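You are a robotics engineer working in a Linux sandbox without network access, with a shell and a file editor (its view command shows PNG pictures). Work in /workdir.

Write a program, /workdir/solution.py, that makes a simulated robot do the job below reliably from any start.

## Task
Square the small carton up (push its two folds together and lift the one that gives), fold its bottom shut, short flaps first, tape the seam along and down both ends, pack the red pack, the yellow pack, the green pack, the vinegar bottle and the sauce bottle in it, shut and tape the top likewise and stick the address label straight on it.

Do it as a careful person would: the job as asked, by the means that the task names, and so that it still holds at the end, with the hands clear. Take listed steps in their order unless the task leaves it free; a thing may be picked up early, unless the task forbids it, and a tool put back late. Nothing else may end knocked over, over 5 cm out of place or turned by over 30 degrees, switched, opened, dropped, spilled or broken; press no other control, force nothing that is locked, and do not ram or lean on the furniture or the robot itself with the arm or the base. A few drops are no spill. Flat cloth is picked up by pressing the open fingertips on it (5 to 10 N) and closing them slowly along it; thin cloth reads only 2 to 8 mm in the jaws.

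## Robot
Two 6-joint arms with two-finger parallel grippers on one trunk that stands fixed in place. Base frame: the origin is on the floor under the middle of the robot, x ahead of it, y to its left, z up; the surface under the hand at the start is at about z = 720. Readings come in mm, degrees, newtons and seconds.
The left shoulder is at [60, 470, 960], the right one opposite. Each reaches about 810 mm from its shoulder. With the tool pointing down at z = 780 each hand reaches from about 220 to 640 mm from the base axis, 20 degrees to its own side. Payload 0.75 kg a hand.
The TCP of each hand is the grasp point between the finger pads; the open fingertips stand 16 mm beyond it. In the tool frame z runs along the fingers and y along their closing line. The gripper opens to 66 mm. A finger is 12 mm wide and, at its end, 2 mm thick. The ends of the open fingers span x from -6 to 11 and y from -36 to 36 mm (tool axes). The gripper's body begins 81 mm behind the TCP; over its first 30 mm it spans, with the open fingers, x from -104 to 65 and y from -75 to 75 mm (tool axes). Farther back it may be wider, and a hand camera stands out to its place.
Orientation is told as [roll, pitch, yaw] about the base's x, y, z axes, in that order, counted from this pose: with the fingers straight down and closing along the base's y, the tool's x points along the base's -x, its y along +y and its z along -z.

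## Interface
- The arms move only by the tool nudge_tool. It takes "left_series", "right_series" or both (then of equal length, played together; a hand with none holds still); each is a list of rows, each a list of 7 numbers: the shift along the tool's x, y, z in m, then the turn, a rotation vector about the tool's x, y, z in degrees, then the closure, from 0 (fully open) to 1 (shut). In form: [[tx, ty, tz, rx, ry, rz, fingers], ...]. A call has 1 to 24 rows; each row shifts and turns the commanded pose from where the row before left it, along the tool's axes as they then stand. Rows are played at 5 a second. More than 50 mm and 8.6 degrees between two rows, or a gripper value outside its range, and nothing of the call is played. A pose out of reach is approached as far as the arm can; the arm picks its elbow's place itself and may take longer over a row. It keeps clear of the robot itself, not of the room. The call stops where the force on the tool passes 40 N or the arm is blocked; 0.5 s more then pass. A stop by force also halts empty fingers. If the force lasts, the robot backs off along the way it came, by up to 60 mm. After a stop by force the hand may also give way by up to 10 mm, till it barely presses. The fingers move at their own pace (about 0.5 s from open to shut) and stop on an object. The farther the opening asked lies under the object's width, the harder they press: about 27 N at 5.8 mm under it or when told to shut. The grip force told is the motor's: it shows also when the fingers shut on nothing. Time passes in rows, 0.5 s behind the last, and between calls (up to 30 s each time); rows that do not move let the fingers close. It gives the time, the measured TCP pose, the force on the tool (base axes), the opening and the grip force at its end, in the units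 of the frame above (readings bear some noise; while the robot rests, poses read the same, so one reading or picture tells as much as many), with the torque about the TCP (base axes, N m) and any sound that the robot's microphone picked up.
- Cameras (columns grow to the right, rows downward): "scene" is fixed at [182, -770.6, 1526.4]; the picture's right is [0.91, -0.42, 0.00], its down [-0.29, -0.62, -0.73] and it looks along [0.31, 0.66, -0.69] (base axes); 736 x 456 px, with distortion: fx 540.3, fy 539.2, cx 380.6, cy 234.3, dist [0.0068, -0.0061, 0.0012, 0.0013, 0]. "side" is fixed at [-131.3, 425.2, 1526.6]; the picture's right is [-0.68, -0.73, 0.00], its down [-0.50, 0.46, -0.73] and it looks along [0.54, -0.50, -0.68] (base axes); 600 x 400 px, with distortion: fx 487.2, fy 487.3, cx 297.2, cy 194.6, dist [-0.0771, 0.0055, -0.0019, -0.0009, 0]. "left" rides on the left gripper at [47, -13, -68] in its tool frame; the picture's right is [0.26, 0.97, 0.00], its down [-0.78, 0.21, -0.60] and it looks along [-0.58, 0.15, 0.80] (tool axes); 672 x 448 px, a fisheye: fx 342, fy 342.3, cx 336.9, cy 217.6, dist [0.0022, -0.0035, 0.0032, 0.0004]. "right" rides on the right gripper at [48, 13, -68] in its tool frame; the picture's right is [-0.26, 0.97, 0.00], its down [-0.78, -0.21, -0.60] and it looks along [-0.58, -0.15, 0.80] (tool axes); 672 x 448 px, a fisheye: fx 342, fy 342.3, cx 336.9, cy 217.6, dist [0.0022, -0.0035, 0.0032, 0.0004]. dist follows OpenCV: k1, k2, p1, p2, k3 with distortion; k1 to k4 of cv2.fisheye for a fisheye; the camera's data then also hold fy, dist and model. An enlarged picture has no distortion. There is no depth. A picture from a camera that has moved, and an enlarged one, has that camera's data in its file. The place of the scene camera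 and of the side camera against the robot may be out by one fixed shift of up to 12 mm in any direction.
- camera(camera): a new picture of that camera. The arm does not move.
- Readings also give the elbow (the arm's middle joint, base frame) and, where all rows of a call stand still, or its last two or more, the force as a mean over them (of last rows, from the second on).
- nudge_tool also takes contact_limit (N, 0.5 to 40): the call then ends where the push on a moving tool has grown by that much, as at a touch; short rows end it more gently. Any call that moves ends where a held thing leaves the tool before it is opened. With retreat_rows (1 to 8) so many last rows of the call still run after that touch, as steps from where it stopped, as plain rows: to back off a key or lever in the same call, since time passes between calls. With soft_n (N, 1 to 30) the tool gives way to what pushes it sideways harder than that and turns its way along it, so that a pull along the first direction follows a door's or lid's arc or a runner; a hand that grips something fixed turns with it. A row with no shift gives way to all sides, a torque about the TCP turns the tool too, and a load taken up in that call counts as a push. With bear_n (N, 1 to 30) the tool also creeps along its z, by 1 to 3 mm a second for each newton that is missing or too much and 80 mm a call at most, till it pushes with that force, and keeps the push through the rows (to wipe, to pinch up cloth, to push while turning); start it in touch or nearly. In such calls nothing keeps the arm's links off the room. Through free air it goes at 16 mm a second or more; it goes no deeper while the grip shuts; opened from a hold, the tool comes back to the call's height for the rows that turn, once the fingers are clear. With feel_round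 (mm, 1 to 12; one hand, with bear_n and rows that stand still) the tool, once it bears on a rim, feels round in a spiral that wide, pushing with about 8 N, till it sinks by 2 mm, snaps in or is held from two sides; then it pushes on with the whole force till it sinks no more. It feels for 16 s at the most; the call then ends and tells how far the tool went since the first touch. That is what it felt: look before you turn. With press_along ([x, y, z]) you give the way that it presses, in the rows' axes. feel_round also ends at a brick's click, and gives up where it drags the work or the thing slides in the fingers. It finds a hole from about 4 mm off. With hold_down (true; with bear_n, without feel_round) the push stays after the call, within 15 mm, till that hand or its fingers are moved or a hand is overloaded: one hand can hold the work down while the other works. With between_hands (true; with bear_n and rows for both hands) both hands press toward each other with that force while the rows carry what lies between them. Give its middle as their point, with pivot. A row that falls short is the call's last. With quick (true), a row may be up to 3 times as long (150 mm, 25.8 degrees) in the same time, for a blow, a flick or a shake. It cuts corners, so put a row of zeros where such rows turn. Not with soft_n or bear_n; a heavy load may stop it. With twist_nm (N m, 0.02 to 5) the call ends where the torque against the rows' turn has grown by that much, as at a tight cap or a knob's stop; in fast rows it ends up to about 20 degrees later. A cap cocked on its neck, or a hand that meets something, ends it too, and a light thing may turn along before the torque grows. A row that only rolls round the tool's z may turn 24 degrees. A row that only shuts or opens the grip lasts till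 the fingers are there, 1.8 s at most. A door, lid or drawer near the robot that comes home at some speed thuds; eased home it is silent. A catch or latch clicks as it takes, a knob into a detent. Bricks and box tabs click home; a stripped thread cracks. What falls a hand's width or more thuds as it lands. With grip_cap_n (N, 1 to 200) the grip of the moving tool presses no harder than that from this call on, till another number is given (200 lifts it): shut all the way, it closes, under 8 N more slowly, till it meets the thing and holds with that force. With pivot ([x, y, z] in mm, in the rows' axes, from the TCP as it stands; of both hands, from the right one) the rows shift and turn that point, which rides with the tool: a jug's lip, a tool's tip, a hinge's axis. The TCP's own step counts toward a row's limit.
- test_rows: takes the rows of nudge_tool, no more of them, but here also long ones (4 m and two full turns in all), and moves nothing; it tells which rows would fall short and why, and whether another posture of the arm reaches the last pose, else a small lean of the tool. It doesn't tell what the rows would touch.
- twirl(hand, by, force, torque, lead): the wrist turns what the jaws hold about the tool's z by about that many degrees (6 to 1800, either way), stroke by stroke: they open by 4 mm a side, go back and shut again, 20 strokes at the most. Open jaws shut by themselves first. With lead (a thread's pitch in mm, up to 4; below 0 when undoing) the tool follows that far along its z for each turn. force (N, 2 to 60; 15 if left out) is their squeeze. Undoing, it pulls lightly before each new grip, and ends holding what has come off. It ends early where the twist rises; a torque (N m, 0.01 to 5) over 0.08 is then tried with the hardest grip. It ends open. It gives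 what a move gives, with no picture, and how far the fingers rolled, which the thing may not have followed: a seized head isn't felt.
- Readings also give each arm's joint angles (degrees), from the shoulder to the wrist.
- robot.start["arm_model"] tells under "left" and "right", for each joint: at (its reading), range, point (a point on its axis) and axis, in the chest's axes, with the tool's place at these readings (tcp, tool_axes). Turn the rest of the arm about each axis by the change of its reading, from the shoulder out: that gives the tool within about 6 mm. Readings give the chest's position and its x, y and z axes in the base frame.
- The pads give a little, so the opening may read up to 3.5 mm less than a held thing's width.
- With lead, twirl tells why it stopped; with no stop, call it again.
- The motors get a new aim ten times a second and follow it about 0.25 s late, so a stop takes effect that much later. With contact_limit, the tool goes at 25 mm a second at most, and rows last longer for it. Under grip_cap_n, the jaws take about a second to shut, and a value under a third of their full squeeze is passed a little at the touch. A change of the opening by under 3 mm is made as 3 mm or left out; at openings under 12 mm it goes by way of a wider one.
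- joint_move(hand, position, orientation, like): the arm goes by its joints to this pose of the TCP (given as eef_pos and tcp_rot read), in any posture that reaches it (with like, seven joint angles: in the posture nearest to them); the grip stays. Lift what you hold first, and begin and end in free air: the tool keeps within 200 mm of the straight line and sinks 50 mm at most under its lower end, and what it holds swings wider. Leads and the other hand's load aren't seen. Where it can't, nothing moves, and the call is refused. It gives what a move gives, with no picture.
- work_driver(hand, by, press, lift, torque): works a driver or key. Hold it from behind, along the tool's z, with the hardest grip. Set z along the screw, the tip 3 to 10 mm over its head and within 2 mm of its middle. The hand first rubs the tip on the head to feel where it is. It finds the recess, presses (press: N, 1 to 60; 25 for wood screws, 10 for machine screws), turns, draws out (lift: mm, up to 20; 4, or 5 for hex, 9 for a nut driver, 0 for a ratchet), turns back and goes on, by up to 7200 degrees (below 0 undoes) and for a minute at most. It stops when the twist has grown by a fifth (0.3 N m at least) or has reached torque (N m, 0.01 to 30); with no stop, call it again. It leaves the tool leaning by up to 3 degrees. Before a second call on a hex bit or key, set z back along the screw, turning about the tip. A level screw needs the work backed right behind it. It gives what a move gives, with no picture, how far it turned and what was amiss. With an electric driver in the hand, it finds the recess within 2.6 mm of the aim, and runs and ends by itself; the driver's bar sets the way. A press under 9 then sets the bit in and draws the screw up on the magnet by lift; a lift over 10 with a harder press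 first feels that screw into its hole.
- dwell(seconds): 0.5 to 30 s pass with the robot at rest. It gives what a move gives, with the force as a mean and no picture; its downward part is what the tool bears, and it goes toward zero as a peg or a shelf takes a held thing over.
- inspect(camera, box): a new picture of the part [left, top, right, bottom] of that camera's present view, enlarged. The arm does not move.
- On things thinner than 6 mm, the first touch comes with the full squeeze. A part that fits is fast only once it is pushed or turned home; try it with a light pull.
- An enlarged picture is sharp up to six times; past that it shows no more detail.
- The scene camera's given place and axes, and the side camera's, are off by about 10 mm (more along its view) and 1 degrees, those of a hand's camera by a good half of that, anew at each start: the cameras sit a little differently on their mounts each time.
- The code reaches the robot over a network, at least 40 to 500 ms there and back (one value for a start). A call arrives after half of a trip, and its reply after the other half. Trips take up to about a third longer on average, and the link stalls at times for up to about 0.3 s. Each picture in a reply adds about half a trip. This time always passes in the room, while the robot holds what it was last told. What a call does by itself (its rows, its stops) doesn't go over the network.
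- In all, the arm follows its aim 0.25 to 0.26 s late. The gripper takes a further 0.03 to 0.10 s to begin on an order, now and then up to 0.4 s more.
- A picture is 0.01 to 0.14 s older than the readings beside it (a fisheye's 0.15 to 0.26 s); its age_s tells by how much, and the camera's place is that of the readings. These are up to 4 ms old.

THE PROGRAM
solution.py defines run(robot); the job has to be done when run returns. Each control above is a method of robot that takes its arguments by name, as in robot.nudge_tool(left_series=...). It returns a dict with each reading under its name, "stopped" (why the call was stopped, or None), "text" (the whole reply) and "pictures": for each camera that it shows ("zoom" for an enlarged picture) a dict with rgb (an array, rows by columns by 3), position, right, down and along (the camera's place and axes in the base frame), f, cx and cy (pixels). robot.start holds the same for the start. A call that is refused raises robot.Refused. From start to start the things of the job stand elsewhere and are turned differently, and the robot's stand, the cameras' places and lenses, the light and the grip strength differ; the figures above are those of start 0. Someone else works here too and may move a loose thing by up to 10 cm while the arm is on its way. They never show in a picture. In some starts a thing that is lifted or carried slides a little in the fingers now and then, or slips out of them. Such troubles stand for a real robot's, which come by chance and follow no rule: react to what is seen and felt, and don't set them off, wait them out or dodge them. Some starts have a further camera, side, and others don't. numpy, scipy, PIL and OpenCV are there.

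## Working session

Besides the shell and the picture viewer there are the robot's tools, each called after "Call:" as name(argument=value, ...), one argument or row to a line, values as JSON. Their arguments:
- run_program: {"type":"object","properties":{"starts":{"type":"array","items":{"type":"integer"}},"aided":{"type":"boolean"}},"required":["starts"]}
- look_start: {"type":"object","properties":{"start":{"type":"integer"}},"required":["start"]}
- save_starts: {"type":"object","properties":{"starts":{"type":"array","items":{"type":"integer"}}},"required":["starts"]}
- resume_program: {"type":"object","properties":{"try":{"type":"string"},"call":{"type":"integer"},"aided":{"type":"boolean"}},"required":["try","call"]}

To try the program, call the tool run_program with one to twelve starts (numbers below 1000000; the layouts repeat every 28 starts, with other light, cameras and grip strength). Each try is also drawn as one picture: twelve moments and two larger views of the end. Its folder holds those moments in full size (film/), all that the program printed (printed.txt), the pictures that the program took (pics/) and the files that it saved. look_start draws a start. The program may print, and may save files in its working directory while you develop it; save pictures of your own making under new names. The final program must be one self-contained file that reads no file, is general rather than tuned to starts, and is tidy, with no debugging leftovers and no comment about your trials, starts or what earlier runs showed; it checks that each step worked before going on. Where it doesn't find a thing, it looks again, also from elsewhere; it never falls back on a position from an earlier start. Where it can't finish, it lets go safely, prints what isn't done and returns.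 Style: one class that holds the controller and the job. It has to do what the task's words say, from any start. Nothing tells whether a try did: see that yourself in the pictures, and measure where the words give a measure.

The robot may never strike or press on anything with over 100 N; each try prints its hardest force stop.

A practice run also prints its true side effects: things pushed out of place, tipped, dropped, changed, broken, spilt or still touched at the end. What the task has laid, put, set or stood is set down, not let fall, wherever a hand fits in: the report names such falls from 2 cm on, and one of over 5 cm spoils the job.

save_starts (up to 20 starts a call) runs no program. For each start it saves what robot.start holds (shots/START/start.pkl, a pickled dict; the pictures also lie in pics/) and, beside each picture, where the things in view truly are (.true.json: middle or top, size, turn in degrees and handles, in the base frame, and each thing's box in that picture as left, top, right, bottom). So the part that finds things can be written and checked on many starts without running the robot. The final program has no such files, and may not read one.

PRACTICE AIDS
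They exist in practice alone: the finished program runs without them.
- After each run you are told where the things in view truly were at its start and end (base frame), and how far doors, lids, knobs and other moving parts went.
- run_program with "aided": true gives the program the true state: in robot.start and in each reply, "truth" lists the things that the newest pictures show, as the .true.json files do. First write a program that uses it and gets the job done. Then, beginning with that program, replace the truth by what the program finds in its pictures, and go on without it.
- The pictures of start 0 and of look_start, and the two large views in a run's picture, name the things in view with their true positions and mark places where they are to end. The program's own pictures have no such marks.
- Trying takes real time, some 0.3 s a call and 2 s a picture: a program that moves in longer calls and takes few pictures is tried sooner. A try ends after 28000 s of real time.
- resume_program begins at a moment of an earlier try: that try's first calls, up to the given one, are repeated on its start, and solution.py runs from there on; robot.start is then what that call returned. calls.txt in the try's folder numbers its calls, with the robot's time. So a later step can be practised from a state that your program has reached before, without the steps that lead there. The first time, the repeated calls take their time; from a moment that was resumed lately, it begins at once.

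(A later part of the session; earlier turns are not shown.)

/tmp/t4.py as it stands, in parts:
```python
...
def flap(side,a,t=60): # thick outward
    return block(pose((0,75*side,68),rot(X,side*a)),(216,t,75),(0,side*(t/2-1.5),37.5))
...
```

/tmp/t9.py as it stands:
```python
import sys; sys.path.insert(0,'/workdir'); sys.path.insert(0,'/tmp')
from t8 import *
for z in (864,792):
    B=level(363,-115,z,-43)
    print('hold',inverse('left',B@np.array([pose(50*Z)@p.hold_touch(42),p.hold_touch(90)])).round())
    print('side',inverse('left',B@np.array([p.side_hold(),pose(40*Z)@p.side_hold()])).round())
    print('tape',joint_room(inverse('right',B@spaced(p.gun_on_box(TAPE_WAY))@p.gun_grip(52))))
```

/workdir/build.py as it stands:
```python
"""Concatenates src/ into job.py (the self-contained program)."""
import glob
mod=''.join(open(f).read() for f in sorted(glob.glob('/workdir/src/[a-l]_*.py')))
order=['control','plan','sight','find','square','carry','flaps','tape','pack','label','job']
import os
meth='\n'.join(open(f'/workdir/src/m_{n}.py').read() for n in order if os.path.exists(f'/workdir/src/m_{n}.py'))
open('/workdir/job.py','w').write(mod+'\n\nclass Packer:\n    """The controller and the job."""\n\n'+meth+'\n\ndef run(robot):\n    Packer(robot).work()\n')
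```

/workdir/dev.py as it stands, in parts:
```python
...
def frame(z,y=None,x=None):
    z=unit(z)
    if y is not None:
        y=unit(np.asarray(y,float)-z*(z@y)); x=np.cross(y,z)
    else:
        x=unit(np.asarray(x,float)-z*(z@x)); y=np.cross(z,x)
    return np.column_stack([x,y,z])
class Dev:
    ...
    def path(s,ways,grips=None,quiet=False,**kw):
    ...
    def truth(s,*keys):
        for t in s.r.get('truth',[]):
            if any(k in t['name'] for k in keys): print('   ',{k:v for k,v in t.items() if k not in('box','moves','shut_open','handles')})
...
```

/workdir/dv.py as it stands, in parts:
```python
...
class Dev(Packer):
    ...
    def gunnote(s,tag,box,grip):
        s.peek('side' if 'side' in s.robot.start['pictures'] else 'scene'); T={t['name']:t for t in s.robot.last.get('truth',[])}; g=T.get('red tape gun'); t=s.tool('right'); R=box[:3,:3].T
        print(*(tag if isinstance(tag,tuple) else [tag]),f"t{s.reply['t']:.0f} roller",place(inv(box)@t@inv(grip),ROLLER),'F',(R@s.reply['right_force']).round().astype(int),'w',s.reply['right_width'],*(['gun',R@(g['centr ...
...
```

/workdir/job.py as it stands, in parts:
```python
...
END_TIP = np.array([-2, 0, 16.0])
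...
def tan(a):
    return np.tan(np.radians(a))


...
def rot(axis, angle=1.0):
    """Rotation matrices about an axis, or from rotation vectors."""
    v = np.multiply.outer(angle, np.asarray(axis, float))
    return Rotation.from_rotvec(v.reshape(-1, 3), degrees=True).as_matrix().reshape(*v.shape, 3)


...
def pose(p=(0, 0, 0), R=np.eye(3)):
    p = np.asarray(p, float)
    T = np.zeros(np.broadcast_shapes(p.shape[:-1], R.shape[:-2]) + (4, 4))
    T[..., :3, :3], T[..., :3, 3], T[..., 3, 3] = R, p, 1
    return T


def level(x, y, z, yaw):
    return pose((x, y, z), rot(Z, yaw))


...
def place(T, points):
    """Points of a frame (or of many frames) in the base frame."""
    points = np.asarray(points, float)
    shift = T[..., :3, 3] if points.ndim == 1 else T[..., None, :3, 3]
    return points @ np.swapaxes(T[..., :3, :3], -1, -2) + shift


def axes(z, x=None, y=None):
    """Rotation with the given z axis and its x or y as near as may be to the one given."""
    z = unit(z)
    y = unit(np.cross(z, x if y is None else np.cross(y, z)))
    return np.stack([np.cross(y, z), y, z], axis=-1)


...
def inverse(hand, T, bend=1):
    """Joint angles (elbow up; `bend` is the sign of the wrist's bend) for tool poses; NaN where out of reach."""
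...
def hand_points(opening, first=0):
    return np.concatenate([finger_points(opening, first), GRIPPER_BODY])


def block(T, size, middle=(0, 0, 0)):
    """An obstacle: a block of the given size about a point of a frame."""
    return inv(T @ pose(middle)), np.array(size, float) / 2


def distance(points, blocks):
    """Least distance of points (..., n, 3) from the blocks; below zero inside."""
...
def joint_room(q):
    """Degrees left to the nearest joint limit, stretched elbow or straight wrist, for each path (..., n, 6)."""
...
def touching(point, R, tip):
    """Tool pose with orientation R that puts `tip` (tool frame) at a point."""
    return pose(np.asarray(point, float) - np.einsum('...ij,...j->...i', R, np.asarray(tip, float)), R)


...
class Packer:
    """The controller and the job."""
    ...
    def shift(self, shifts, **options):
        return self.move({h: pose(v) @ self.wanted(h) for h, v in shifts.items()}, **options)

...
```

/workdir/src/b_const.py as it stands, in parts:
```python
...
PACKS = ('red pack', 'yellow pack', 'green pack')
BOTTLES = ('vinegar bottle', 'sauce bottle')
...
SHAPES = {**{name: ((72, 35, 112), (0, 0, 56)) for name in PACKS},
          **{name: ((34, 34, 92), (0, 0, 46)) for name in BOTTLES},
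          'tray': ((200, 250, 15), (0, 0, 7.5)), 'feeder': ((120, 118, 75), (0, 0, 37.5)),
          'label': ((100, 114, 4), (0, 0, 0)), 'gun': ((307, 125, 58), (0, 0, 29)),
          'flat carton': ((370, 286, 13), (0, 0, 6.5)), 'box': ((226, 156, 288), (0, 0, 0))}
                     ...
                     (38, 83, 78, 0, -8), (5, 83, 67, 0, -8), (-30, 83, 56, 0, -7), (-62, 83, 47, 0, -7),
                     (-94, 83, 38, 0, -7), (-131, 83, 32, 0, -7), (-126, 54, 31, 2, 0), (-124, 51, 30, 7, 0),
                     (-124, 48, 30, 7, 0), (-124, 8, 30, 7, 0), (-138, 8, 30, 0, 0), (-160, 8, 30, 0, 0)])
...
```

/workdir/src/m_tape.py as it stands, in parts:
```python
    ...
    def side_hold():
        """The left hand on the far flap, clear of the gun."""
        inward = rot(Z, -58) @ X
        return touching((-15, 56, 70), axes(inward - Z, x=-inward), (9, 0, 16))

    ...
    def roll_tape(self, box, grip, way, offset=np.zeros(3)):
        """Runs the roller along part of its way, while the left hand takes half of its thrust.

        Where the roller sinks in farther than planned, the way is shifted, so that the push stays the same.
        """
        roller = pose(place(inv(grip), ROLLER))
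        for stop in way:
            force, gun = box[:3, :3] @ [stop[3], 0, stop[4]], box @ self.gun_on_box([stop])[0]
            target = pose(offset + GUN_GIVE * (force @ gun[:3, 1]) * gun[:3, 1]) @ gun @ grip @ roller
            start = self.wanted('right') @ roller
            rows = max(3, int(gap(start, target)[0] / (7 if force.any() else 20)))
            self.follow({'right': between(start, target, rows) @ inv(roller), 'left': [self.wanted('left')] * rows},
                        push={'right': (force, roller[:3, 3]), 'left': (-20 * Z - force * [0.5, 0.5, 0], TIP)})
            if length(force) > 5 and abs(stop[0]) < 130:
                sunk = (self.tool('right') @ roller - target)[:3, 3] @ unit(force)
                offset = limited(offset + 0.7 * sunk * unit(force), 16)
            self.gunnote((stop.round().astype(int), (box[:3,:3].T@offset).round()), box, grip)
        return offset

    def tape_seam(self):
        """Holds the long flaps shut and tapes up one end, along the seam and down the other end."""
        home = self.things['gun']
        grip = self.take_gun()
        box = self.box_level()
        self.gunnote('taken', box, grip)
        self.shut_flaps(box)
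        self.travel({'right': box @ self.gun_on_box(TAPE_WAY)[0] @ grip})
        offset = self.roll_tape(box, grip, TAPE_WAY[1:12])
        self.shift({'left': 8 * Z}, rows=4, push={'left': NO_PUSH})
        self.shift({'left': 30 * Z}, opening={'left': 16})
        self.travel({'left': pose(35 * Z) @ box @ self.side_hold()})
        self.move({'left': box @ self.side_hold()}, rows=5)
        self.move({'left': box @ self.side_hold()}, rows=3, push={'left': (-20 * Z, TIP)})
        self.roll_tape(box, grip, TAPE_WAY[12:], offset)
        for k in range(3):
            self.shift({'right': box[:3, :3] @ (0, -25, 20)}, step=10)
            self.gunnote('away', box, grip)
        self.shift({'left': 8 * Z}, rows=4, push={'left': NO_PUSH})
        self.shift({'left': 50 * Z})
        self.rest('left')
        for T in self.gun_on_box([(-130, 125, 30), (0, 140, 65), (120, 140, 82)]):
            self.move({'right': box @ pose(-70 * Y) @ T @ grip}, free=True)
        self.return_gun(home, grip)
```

View /workdir/view/m.png

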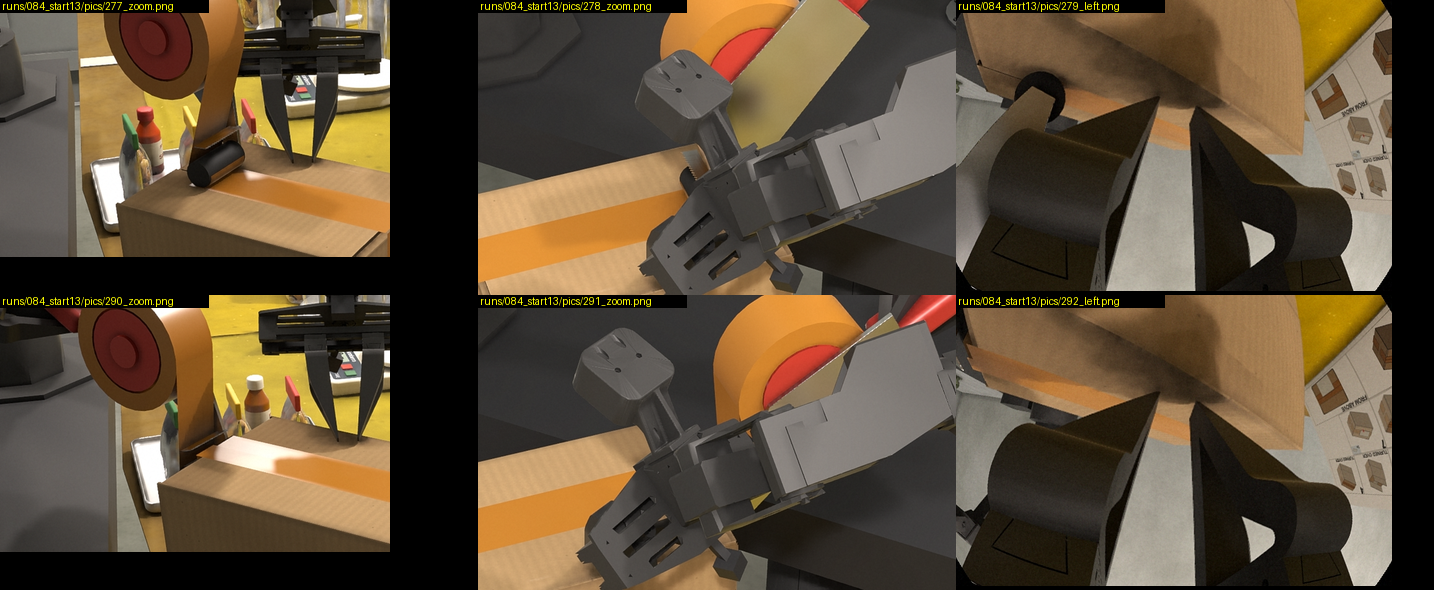

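```bash
cd /workdir; python3 - <<'E'
s=open('src/m_tape.py').read()
s=s.replace("return touching((-15, 56, 70), axes(inward - Z, x=-inward), (9, 0, 16))","return touching((-15, 58, 70), axes(inward * tan(53) - Z, x=inward), END_TIP)")
s=s.replace("""        for k in range(3):
            self.shift({'right': box[:3, :3] @ (0, -25, 20)}, step=10)
            self.gunnote('away', box, grip)
""","""        self.shift({'right': box[:3, :3] @ (0, -80, 60)}, step=15)
        self.gunnote('away', box, grip)
""").replace("abs(stop[0]) < 130","stop[0] != -122")
open('src/m_tape.py','w').write(s)
s=open('src/b_const.py').read()
s=s.replace("(-131, 83, 32, 0, -7)","(-122, 83, 32, 0, -7)")
s+='''
# Where the goods stand in the box (u, w), and how far the hand leans across the box there.
STOWAGE = dict(zip(PACKS + BOTTLES, [(-52, -27, 16), (0, -27, 16), (52, -27, 16), (0, 44, 23), (53, 44, 23)]))
'''
open('src/b_const.py','w').write(s)
E
cat > src/m_pack.py <<'E'
    # ------------------------------------------------------------------ packing

    def stow_poses(self, name, side):
        """A thing's pose at its place in the box's level frame, and the tool's pose in the thing's frame.

        The gripper is nearly as long as the box and wider than it. So the outer things are set down a
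        little aslant, and the hand leans till its camera's bracket clears the flap.
        """
        u, w, lean = STOWAGE[name]
        stand = pose((u, w * side, -65), rot(Y, -8 * np.sign(u)) @ rot(Z, -90 * np.sign(w) * side))
        return stand, pose((0, 0, self.shapes[name][0][2] - 4), axes(-Z - X * tan(lean), x=X))

    @staticmethod
    def box_walls(box):
        """Blocks for the walls and standing flaps of the open box."""
        return ([block(box, (220, 4, 215), (0, w, 36)) for w in (-75, 75)]
                + [block(box, (4, 150, 211), (u, 0, 34)) for u in (-110, 110)])
E
python3 build.py; cat > /tmp/t11.py <<'E'
import sys; sys.path.insert(0,'/workdir')
from dv import *
p=Packer.__new__(Packer); p.shapes=dict(SHAPES)
for n in STOWAGE:
    S,g=p.stow_poses(n,1); T=S@g; print(n,T[:3,3],[distance(place(T,hand_points(30)),[b]).round(1) for b in p.box_walls(np.eye(4))])
def room(x,y,yaw,side):
    B=level(x,y,792,yaw); r=[]
    for n in STOWAGE:
        S,g=p.stow_poses(n,side); r.append(joint_room(inverse('left',pose(np.outer([0,110,222],Z))@B@S@g)))
    return min(r)
for side in (1,-1):
  for yaw in (-110,-90,-70,-55,-40):
    print(side,yaw,' | '.join(' '.join(f'{room(x,y,yaw,side):3.0f}' for x in (320,350,380,410)) for y in (0,30,60,90,120)))
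import pickle; sys.path.insert(0,'tools'); import layout
for k in range(0,28): 
    T=layout.truth(k); print(k,[int(v) for v in T['yellow pack']['centre'][:2]],int(T['yellow pack']['yaw']),[int(v) for v in T['address label']['centre'][:2]],[int(v) for v in T['small carton']['centre'][:2]],end=' ;; ' if k%3<2 else '\n')
E
python3 /tmp/t11.py; python3 /tmp/t9.py
```

```text
red pack [-37.  -27.   41.9] [np.float64(9.8), np.float64(10.5), np.float64(4.0), np.float64(54.2)]
yellow pack [  0. -27.  43.] [np.float64(15.1), np.float64(10.5), np.float64(31.0), np.float64(31.0)]
green pack [ 37.  -27.   41.9] [np.float64(9.8), np.float64(10.5), np.float64(54.2), np.float64(4.0)]
vinegar bottle [ 0. 44. 23.] [np.float64(18.9), np.float64(3.7), np.float64(31.0), np.float64(31.0)]
sauce bottle [40.8 44.  22.1] [np.float64(18.9), np.float64(3.7), np.float64(58.2), np.float64(-0.6)]
1 -110 -99 -99 -99 -99 | -99 -99 -99 -99 |   6   1 -99 -99 |  11   7   2 -99 |  14  11   8   2
1 -90 -99 -99 -99 -99 | -99 -99 -99 -99 |  10   6 -99 -99 |  14  11   6 -99 |  16  14  10   5
1 -70 -99 -99 -99 -99 |  12 -99 -99 -99 |  16  12 -99 -99 |  19  16  12 -99 |  21  18  15  11
1 -55 -99 -99 -99 -99 |  18 -99 -99 -99 |  21  18   3 -99 |  24  21  17   6 |  25  23  19  15
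1 -40 -99 -99 -99 -99 |  16 -99 -99 -99 |  23  21  10 -99 |  27  26  22  15 |  30  28  25  21
-1 -110 -99 -99 -99 -99 |   1 -99 -99 -99 |   9   4 -99 -99 |  13   9   4 -99 |  16  13   9   3
-1 -90 -99 -99 -99 -99 |  11 -99 -99 -99 |  16  12 -99 -99 |  20  16  11 -99 |  22  19  15   9
-1 -70 -99 -99 -99 -99 |  19 -99 -99 -99 |  25  21   5 -99 |  28  24  20   7 |  29  26  22  18
-1 -55 -99 -99 -99 -99 |  14 -99 -99 -99 |  20  18   8 -99 |  23  22  21  15 |  26  26  25  23
-1 -40 -99 -99 -99 -99 |   7 -99 -99 -99 |  15  12 -99 -99 |  19  17  15   6 |  22  21  19  17
0 [370, 247] -11 [460, -409] [460, -76] ;; 1 [493, 308] 110 [459, -331] [424, 18] ;; 2 [589, 252] 151 [553, -359] [447, -24]
3 [322, 324] -79 [459, -381] [424, -32] ;; 4 [516, 291] -102 [433, -372] [386, -14] ;; 5 [372, 289] -88 [337, -377] [375, -38]
6 [431, 282] 84 [558, -375] [433, -18] ;; 7 [435, 338] -89 [455, -364] [363, -38] ;; 8 [365, 140] 141 [387, -463] [384, -130]
9 [368, 342] 23 [457, -312] [423, 68] ;; 10 [454, 282] -169 [484, -364] [411, -46] ;; 11 [525, 257] -14 [454, -372] [480, -29]
12 [348, 252] -58 [467, -456] [363, -131] ;; 13 [325, 320] 94 [442, -327] [396, 50] ;; 14 [409, 345] 133 [457, -319] [420, 53]
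15 [343, 303] -65 [460, -375] [426, -46] ;; 16 [518, 399] -127 [601, -319] [473, 4] ;; 17 [491, 330] 132 [452, -312] [420, 18]
18 [515, 245] 39 [471, -416] [450, -36] ;; 19 [380, 213] 70 [444, -362] [372, -12] ;; 20 [470, 302] -2 [385, -375] [446, -42]
21 [390, 160] 36 [491, -475] [442, -118] ;; 22 [386, 191] -23 [519, -478] [410, -148] ;; 23 [487, 116] 80 [453, -472] [455, -133]
24 [442, 329] -165 [459, -331] [424, 18] ;; 25 [465, 386] 30 [440, -271] [360, 95] ;; 26 [344, 224] -33 [489, -465] [362, -123]
27 [582, 274] 129 [528, -366] [478, -26] ;; hold [[ 69.  31.  59. -21.  54.  33.]
 [ 69.  33.  72. -28.  39.  42.]]
side [[ 45.  38.  71.  57.  52.  95.]
 [ 45.  35.  67.  53.  56. 101.]]
tape 17.247042133675208
hold [[ 69.  32.  70. -26.  42.  40.]
 [ 69.  39.  77. -36.  30.  52.]]
side [[45. 44. 74. 64. 47. 84.]
 [45. 40. 73. 60. 50. 90.]]
tape 13.305869392198616
```

```bash
cd /workdir; ls; wc -l src/*.py
```

```text
__pycache__
arm.py
boxlib.py
build.py
cal
dev.py
dv.py
gunlib.py
job.py
kin.py
mock.py
pics
plan.py
runs
shots
solution.py
src
st.pkl
st026.pkl
st030.pkl
st032.pkl
st036.pkl
st038.pkl
st039.pkl
st041.pkl
st041a.pkl
st042.pkl
st043.pkl
st045.pkl
st048.pkl
st051.pkl
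st052.pkl
st054.pkl
st057.pkl
st058.pkl
st060.pkl
start0
tools
view
  181 src/a_base.py
   39 src/b_const.py
   78 src/c_optics.py
   90 src/d_shapes.py
  114 src/m_carry.py
  147 src/m_control.py
  125 src/m_flaps.py
   12 src/m_job.py
   17 src/m_pack.py
   72 src/m_plan.py
   92 src/m_sight.py
  121 src/m_square.py
   84 src/m_tape.py
 1172 total
```

```bash
cd /workdir; cat src/a_base.py src/b_const.py src/d_shapes.py
```

```text
"""Squares up, tapes, packs and labels a small carton with two arms.

Lengths are in mm, angles in degrees, forces in N. A pose is a 4 x 4 matrix in
the base frame. The box frame has its origin in the middle of the four walls,
u along the seam (left end to right end), z up and w = z x u.
"""
import itertools

import cv2
import numpy as np
from scipy import ndimage
from scipy.spatial.transform import Rotation

X, Y, Z = np.eye(3)
HANDS = ('left', 'right')
SIDE = {'left': 1, 'right': -1}
TABLE = 720.0

# Arm: link lengths, joint ranges, and the servos' stiffness (N m/rad) and dead band.
UPPER_ARM, ELBOW_OFFSET, FOREARM, HAND = 300.0, 59.55, 300.0, 199.7
LOW = np.array([-175, -104, 2, -175, -105, -175.0])
HIGH = np.array([175, 70, 178, 175, 126, 175.0])
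STIFFNESS = np.array([81, 300, 320, 68, 100, 7.5])
DEAD_BAND = np.array([0.16, 0.64, 0.48, 0.22, 0.2, 0.22])
BACKLASH = 0.08
OPENING = 66.0
TIP = np.array([3, 0, 16.0])
END_TIP = np.array([-2, 0, 16.0])
NO_PUSH = (np.zeros(3), TIP)


class Trouble(Exception):
    """A step did not work."""


def unit(v):
    v = np.asarray(v, float)
    return v / np.linalg.norm(v, axis=-1, keepdims=True)


def length(v):
    return np.linalg.norm(v, axis=-1)


def limited(v, most):
    return v * min(1, most / max(length(v), 1e-9))


def sin(a):
    return np.sin(np.radians(a))


def cos(a):
    return np.cos(np.radians(a))


def tan(a):
    return np.tan(np.radians(a))


def atan(y, x):
    return np.degrees(np.arctan2(y, x))


def wrap(a, period=360):
    return (a + period / 2) % period - period / 2


def rot(axis, angle=1.0):
    """Rotation matrices about an axis, or from rotation vectors."""
    v = np.multiply.outer(angle, np.asarray(axis, float))
    return Rotation.from_rotvec(v.reshape(-1, 3), degrees=True).as_matrix().reshape(*v.shape, 3)


def rotvec(R):
    v = Rotation.from_matrix(R.reshape(-1, 3, 3)).as_rotvec(degrees=True)
    return v.reshape(R.shape[:-1])


def pose(p=(0, 0, 0), R=np.eye(3)):
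    p = np.asarray(p, float)
    T = np.zeros(np.broadcast_shapes(p.shape[:-1], R.shape[:-2]) + (4, 4))
    T[..., :3, :3], T[..., :3, 3], T[..., 3, 3] = R, p, 1
    return T


def level(x, y, z, yaw):
    return pose((x, y, z), rot(Z, yaw))


def yaw_of(T):
    return atan(T[1, 0], T[0, 0])


def inv(T):
    return np.linalg.inv(T)


def place(T, points):
    """Points of a frame (or of many frames) in the base frame."""
    points = np.asarray(points, float)
    shift = T[..., :3, 3] if points.ndim == 1 else T[..., None, :3, 3]
    return points @ np.swapaxes(T[..., :3, :3], -1, -2) + shift


def axes(z, x=None, y=None):
    """Rotation with the given z axis and its x or y as near as may be to the one given."""
    z = unit(z)
    y = unit(np.cross(z, x if y is None else np.cross(y, z)))
    return np.stack([np.cross(y, z), y, z], axis=-1)


def between(A, B, n):
    """n poses on the straight way from A to B, A left out."""
    k = np.arange(1, n + 1) / n
    return pose(A[:3, 3] + np.outer(k, B[:3, 3] - A[:3, 3]), A[:3, :3] @ rot(rotvec(A[:3, :3].T @ B[:3, :3]), k))


def gap(A, B):
    """Distance and angle between poses."""
    turn = np.swapaxes(A[..., :3, :3], -1, -2) @ B[..., :3, :3]
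    return length(A[..., :3, 3] - B[..., :3, 3]), length(rotvec(turn))


def chain(hand, q):
    """Joint points, joint axes and tool pose for joint angles of shape (..., 6)."""
    s, q = SIDE[hand], np.asarray(q, float)
    a = rot(-s * Z, q[..., 0])
    b = a @ rot(Y, q[..., 1])
    c = b @ rot(Y, q[..., 2] - 90)
    d = c @ rot(-s * X, q[..., 3])
    e = d @ rot(Y, q[..., 4])
    f = e @ rot(-s * X, q[..., 5])
    shoulder = np.broadcast_to([60.0, 470.0 * s, 960.0], q.shape[:-1] + (3,))
    elbow = shoulder + b @ [ELBOW_OFFSET, 0, UPPER_ARM]
    wrist = elbow + FOREARM * c[..., 0]
    points = np.stack([shoulder, shoulder, elbow, wrist, wrist, wrist], axis=-2)
    lines = np.stack([-s * a[..., 2], a[..., 1], a[..., 1], -s * c[..., 0], d[..., 1], -s * e[..., 0]], axis=-2)
    return points, lines, pose(wrist + HAND * f[..., 0], np.stack([-f[..., 2], f[..., 1], f[..., 0]], axis=-1))


def forward(hand, q):
    return chain(hand, q)[2]


def inverse(hand, T, bend=1):
    """Joint angles (elbow up; `bend` is the sign of the wrist's bend) for tool poses; NaN where out of reach."""
    s, upper = SIDE[hand], np.hypot(UPPER_ARM, ELBOW_OFFSET)
    v = place(T, [0, 0, -HAND]) - [60, 470 * s, 960]
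    swing, rise, d = atan(v[..., 1], v[..., 0]), atan(v[..., 2], length(v[..., :2])), length(v)
    far = d >= upper + FOREARM
    d = np.minimum(d, upper + FOREARM - 1e-6)
    up = rise + np.degrees(np.arccos(np.clip((upper ** 2 + d * d - FOREARM ** 2) / (2 * upper * d), -1, 1)))
    down = np.degrees(np.arccos(np.clip((FOREARM ** 2 + d * d - upper ** 2) / (2 * FOREARM * d), -1, 1))) - rise
    q2 = 90 - up - atan(ELBOW_OFFSET, UPPER_ARM)
    M = np.swapaxes(rot(Z, swing) @ rot(Y, down), -1, -2) @ T[..., :3, :3]
    q = np.stack([-s * swing, q2, 90 - q2 + down, -s * atan(bend * M[..., 1, 2], -bend * M[..., 2, 2]),
                  bend * np.degrees(np.arccos(np.clip(M[..., 0, 2], -1, 1))),
                  -s * atan(bend * M[..., 0, 1], -bend * M[..., 0, 0])], axis=-1)
    return np.where(far[..., None], np.nan, q)


def jacobian(hand, q, point=None):
    """Shift of a point on the tool (mm) and its turn, each per degree of the joints."""
    points, lines, T = chain(hand, q)
    point = T[..., :3, 3] if point is None else point
    shift = np.radians(np.cross(lines, point[..., None, :] - points))
    return np.swapaxes(np.concatenate([shift, lines], axis=-1), -1, -2)


def sag(hand, q):
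    """How far the joints give under the arm's own weight."""
    points, lines, T = chain(hand, q)
    wrist = points[..., 3, :]

    def torque(at):
        return np.cross(lines, at[..., None, :] - points)[..., 2] * -9.81e-3

    return (torque(wrist) * [0, 0, 0.277, 0, 0, 0]
            + torque(wrist + 100 * T[..., :3, 2]) * [0, 0.208, -0.101, 0.406, 0.246, 0]
            + torque(wrist - 30 * T[..., :3, 0]) * [0, 0, 0, 0, 0, 0.134])

# Pairs of postures (left, right) from which the table is surveyed and the arms are calibrated.
SURVEY = [((18, -10, 102, 13, 85, 18), (40, 25, 48, 18, 106, 45)),
          ((-39, -17, 132, 53, 86, 27), (73, 36, 52, -23, 113, 0)),
          ((28, 45, 35, 4, 113, 32), (23, 42, 46, 36, 88, 102)),
          ((65, 37, 64, -34, 114, -16), (28, -22, 142, 65, 39, 15)),
          ((61, 13, 82, 2, 67, -7), (49, -29, 128, -25, 68, 122)),
          ((45, 18, 72, 26, 74, 40), (-40, -10, 125, 35, 92, -5)),
          ((62, 49, 32, -15, 93, 127), (-17, 17, 84, 9, 87, -18)),
          ((26, 51, 43, 54, 74, 89), (7, 4, 92, 5, 88, 7))]
REST = np.array([25.0, -15, 100, 0, 95, 25])

# Outline of an open finger's end as its camera sees it (tool frame).
FINGER_OUTLINE = np.array([[[-9, 33.2, -19.4], [-2.4, 33.2, 13.6]], [[-1, 33.2, 15.6], [7.3, 33.2, 15.6]],
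                           [[8.7, 34.6, 13.6], [15.3, 48.8, -19.4]]])

PACKS = ('red pack', 'yellow pack', 'green pack')
BOTTLES = ('vinegar bottle', 'sauce bottle')
# Size of each thing's block, and its middle in the thing's frame.
SHAPES = {**{name: ((72, 35, 112), (0, 0, 56)) for name in PACKS},
          **{name: ((34, 34, 92), (0, 0, 46)) for name in BOTTLES},
          'tray': ((200, 250, 15), (0, 0, 7.5)), 'feeder': ((120, 118, 75), (0, 0, 37.5)),
          'label': ((100, 114, 4), (0, 0, 0)), 'gun': ((307, 125, 58), (0, 0, 29)),
          'flat carton': ((370, 286, 13), (0, 0, 6.5)), 'box': ((226, 156, 288), (0, 0, 0))}

# The tape gun lies on its side; x runs from the handle to the roller.
ROLLER = np.array([140.5, -49.5, 29])
# The roller's way round the box: u, z, the handle's slope, and the push along u and z.
TAPE_WAY = np.array([(175, 130, 82, 0, 0), (150, 14, 82, 0, 0), (134, 14, 82, 0, 0), (124, 14, 82, -6, 0),
                     (124, 14, 82, -6, 0), (124, 56, 82, -6, 0), (121, 74, 82, -4, -1), (99, 83, 82, 0, -4),
                     (97, 83, 82, 0, -8), (94, 83, 82, 0, -8), (68, 83, 81, 0, -8), (40, 83, 78, 0, -8),
                     (38, 83, 78, 0, -8), (5, 83, 67, 0, -8), (-30, 83, 56, 0, -7), (-62, 83, 47, 0, -7),
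                     (-94, 83, 38, 0, -7), (-122, 83, 32, 0, -7), (-126, 54, 31, 2, 0), (-124, 51, 30, 7, 0),
                     (-124, 48, 30, 7, 0), (-124, 8, 30, 7, 0), (-138, 8, 30, 0, 0), (-160, 8, 30, 0, 0)])
# How far the roller gives across the handle (mm/N) as the gun shifts between the pads.
GUN_GIVE = 1.6

# Where the goods stand in the box (u, w), and how far the hand leans across the box there.
STOWAGE = dict(zip(PACKS + BOTTLES, [(-52, -27, 16), (0, -27, 16), (52, -27, 16), (0, 44, 23), (53, 44, 23)]))


def block_points(x, y, z, spacing):
    grids = [np.linspace(a, b, max(2, round((b - a) / spacing) + 1)) for a, b in (x, y, z)]
    points = np.array(list(itertools.product(*grids)))
    return points[np.any((points == points.min(0)) | (points == points.max(0)), axis=1)]


GRIPPER_BODY = np.concatenate([block_points((-22, 22), (-77, 77), (-102, -75), 24),
                               block_points((-104, -58), (-23, 23), (-140, -97), 24),
                               block_points((42, 65), (-26, 26), (-98, -66), 26),
                               block_points((-33, 33), (-33, 33), (-225, -110), 33)])
GUN_POINTS = np.concatenate([block_points((-153, -22), (-29, -5), (14, 44), 30),
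                             block_points((110, 153), (-62, -15), (0, 58), 30),
                             [(40 + 55 * cos(a), 7.5 + 55 * sin(a), z) for a in range(0, 360, 30) for z in (0, 56)]])


def finger_points(opening, first=0):
    """Points on the fingers' edges (tool frame), from `first` mm behind their ends."""
    back = np.array([d for d in (0, 8, 18, 30, 45, 60, 75, 90) if d >= first], float)
    wide, thick = np.minimum(0.21 * back, 15), np.minimum(1.5 + 0.43 * back, 32)
    return np.concatenate([np.column_stack([x, side * (opening / 2 + y + 0 * back), 16 - back])
                           for x in (-3 - wide, 9 + wide) for y in (0, thick) for side in (1, -1)])


def hand_points(opening, first=0):
    return np.concatenate([finger_points(opening, first), GRIPPER_BODY])


def block(T, size, middle=(0, 0, 0)):
    """An obstacle: a block of the given size about a point of a frame."""
    return inv(T @ pose(middle)), np.array(size, float) / 2


def distance(points, blocks):
    """Least distance of points (..., n, 3) from the blocks; below zero inside."""
    least = np.full(points.shape[:-2], np.inf)
    for T, half in blocks:
        d = np.abs(points @ T[:3, :3].T + T[:3, 3]) - half
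        least = np.minimum(least, (length(np.maximum(d, 0)) + np.minimum(d.max(-1), 0)).min(-1))
    return least


def joint_room(q):
    """Degrees left to the nearest joint limit, stretched elbow or straight wrist, for each path (..., n, 6)."""
    room = np.minimum(q - [*LOW[:2], 16, *LOW[3:]], HIGH - q).min(axis=(-1, -2))
    room = np.minimum(room, np.abs(q[..., 4]).min(-1) - 8)
    if q.shape[-2] > 1:
        room = np.minimum(room, 100 - np.abs(np.diff(q, axis=-2)).max(axis=(-1, -2)))
    return np.nan_to_num(room, nan=-99)


TABLE_TOP = block(pose((600, 0, TABLE - 50)), (830, 2000, 100))
ROBOT_STAND = block(pose((0, 0, 635)), (350, 1200, 400))
FAR_SIDE = block(pose((900, 0, 800)), (380, 2000, 360))
HAND_BALLS = np.array([[0, 0, -190, 40], [0, 0, -140, 38], [0, 0, -90, 30], [0, 52, -88, 30], [0, -52, -88, 30],
                       [-80, 0, -118, 36], [52, 0, -82, 28], [0, 36, -45, 26], [0, -36, -45, 26], [3, 0, 0, 22]])


def arm_balls(hand, q):
    """Middles and radii of balls that cover an arm."""
    points, _, T = chain(hand, q)
    k = np.linspace(0, 1, 6)[:-1, None]
    links = [points[..., [i], :] * (1 - k) + points[..., [i + 1], :] * k for i in (1, 2)]
    return np.concatenate(links + [place(T, HAND_BALLS[:, :3])], axis=-2), np.r_[[50] * 6, [42] * 4, HAND_BALLS[:, 3]]


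def apart(left, right):
    """Distance between the arms at given joint angles."""
    (a, radii), (b, _) = arm_balls('left', np.nan_to_num(left)), arm_balls('right', np.nan_to_num(right))
    return (length(a[..., :, None, :] - b[..., None, :, :]) - radii - radii[:, None]).min(axis=(-1, -2))


def ease(hand, poses, points, blocks, bend=1):
    """How well paths of tool poses (..., n, 4, 4) fit: the lesser of clearance and twice the joints' room."""
    poses = np.asarray(poses)
    score = np.array(2.0 * joint_room(inverse(hand, poses, bend)))
    good = score > 0
    score[good] = np.minimum(score[good], distance(place(poses[good], points), blocks).min(-1))
    return score


def touching(point, R, tip):
    """Tool pose with orientation R that puts `tip` (tool frame) at a point."""
    return pose(np.asarray(point, float) - np.einsum('...ij,...j->...i', R, np.asarray(tip, float)), R)


def spaced(poses, n=3):
    """Poses with n - 1 more between each two."""
    return np.concatenate([poses[:1]] + [between(a, b, n) for a, b in zip(poses, poses[1:])])
```

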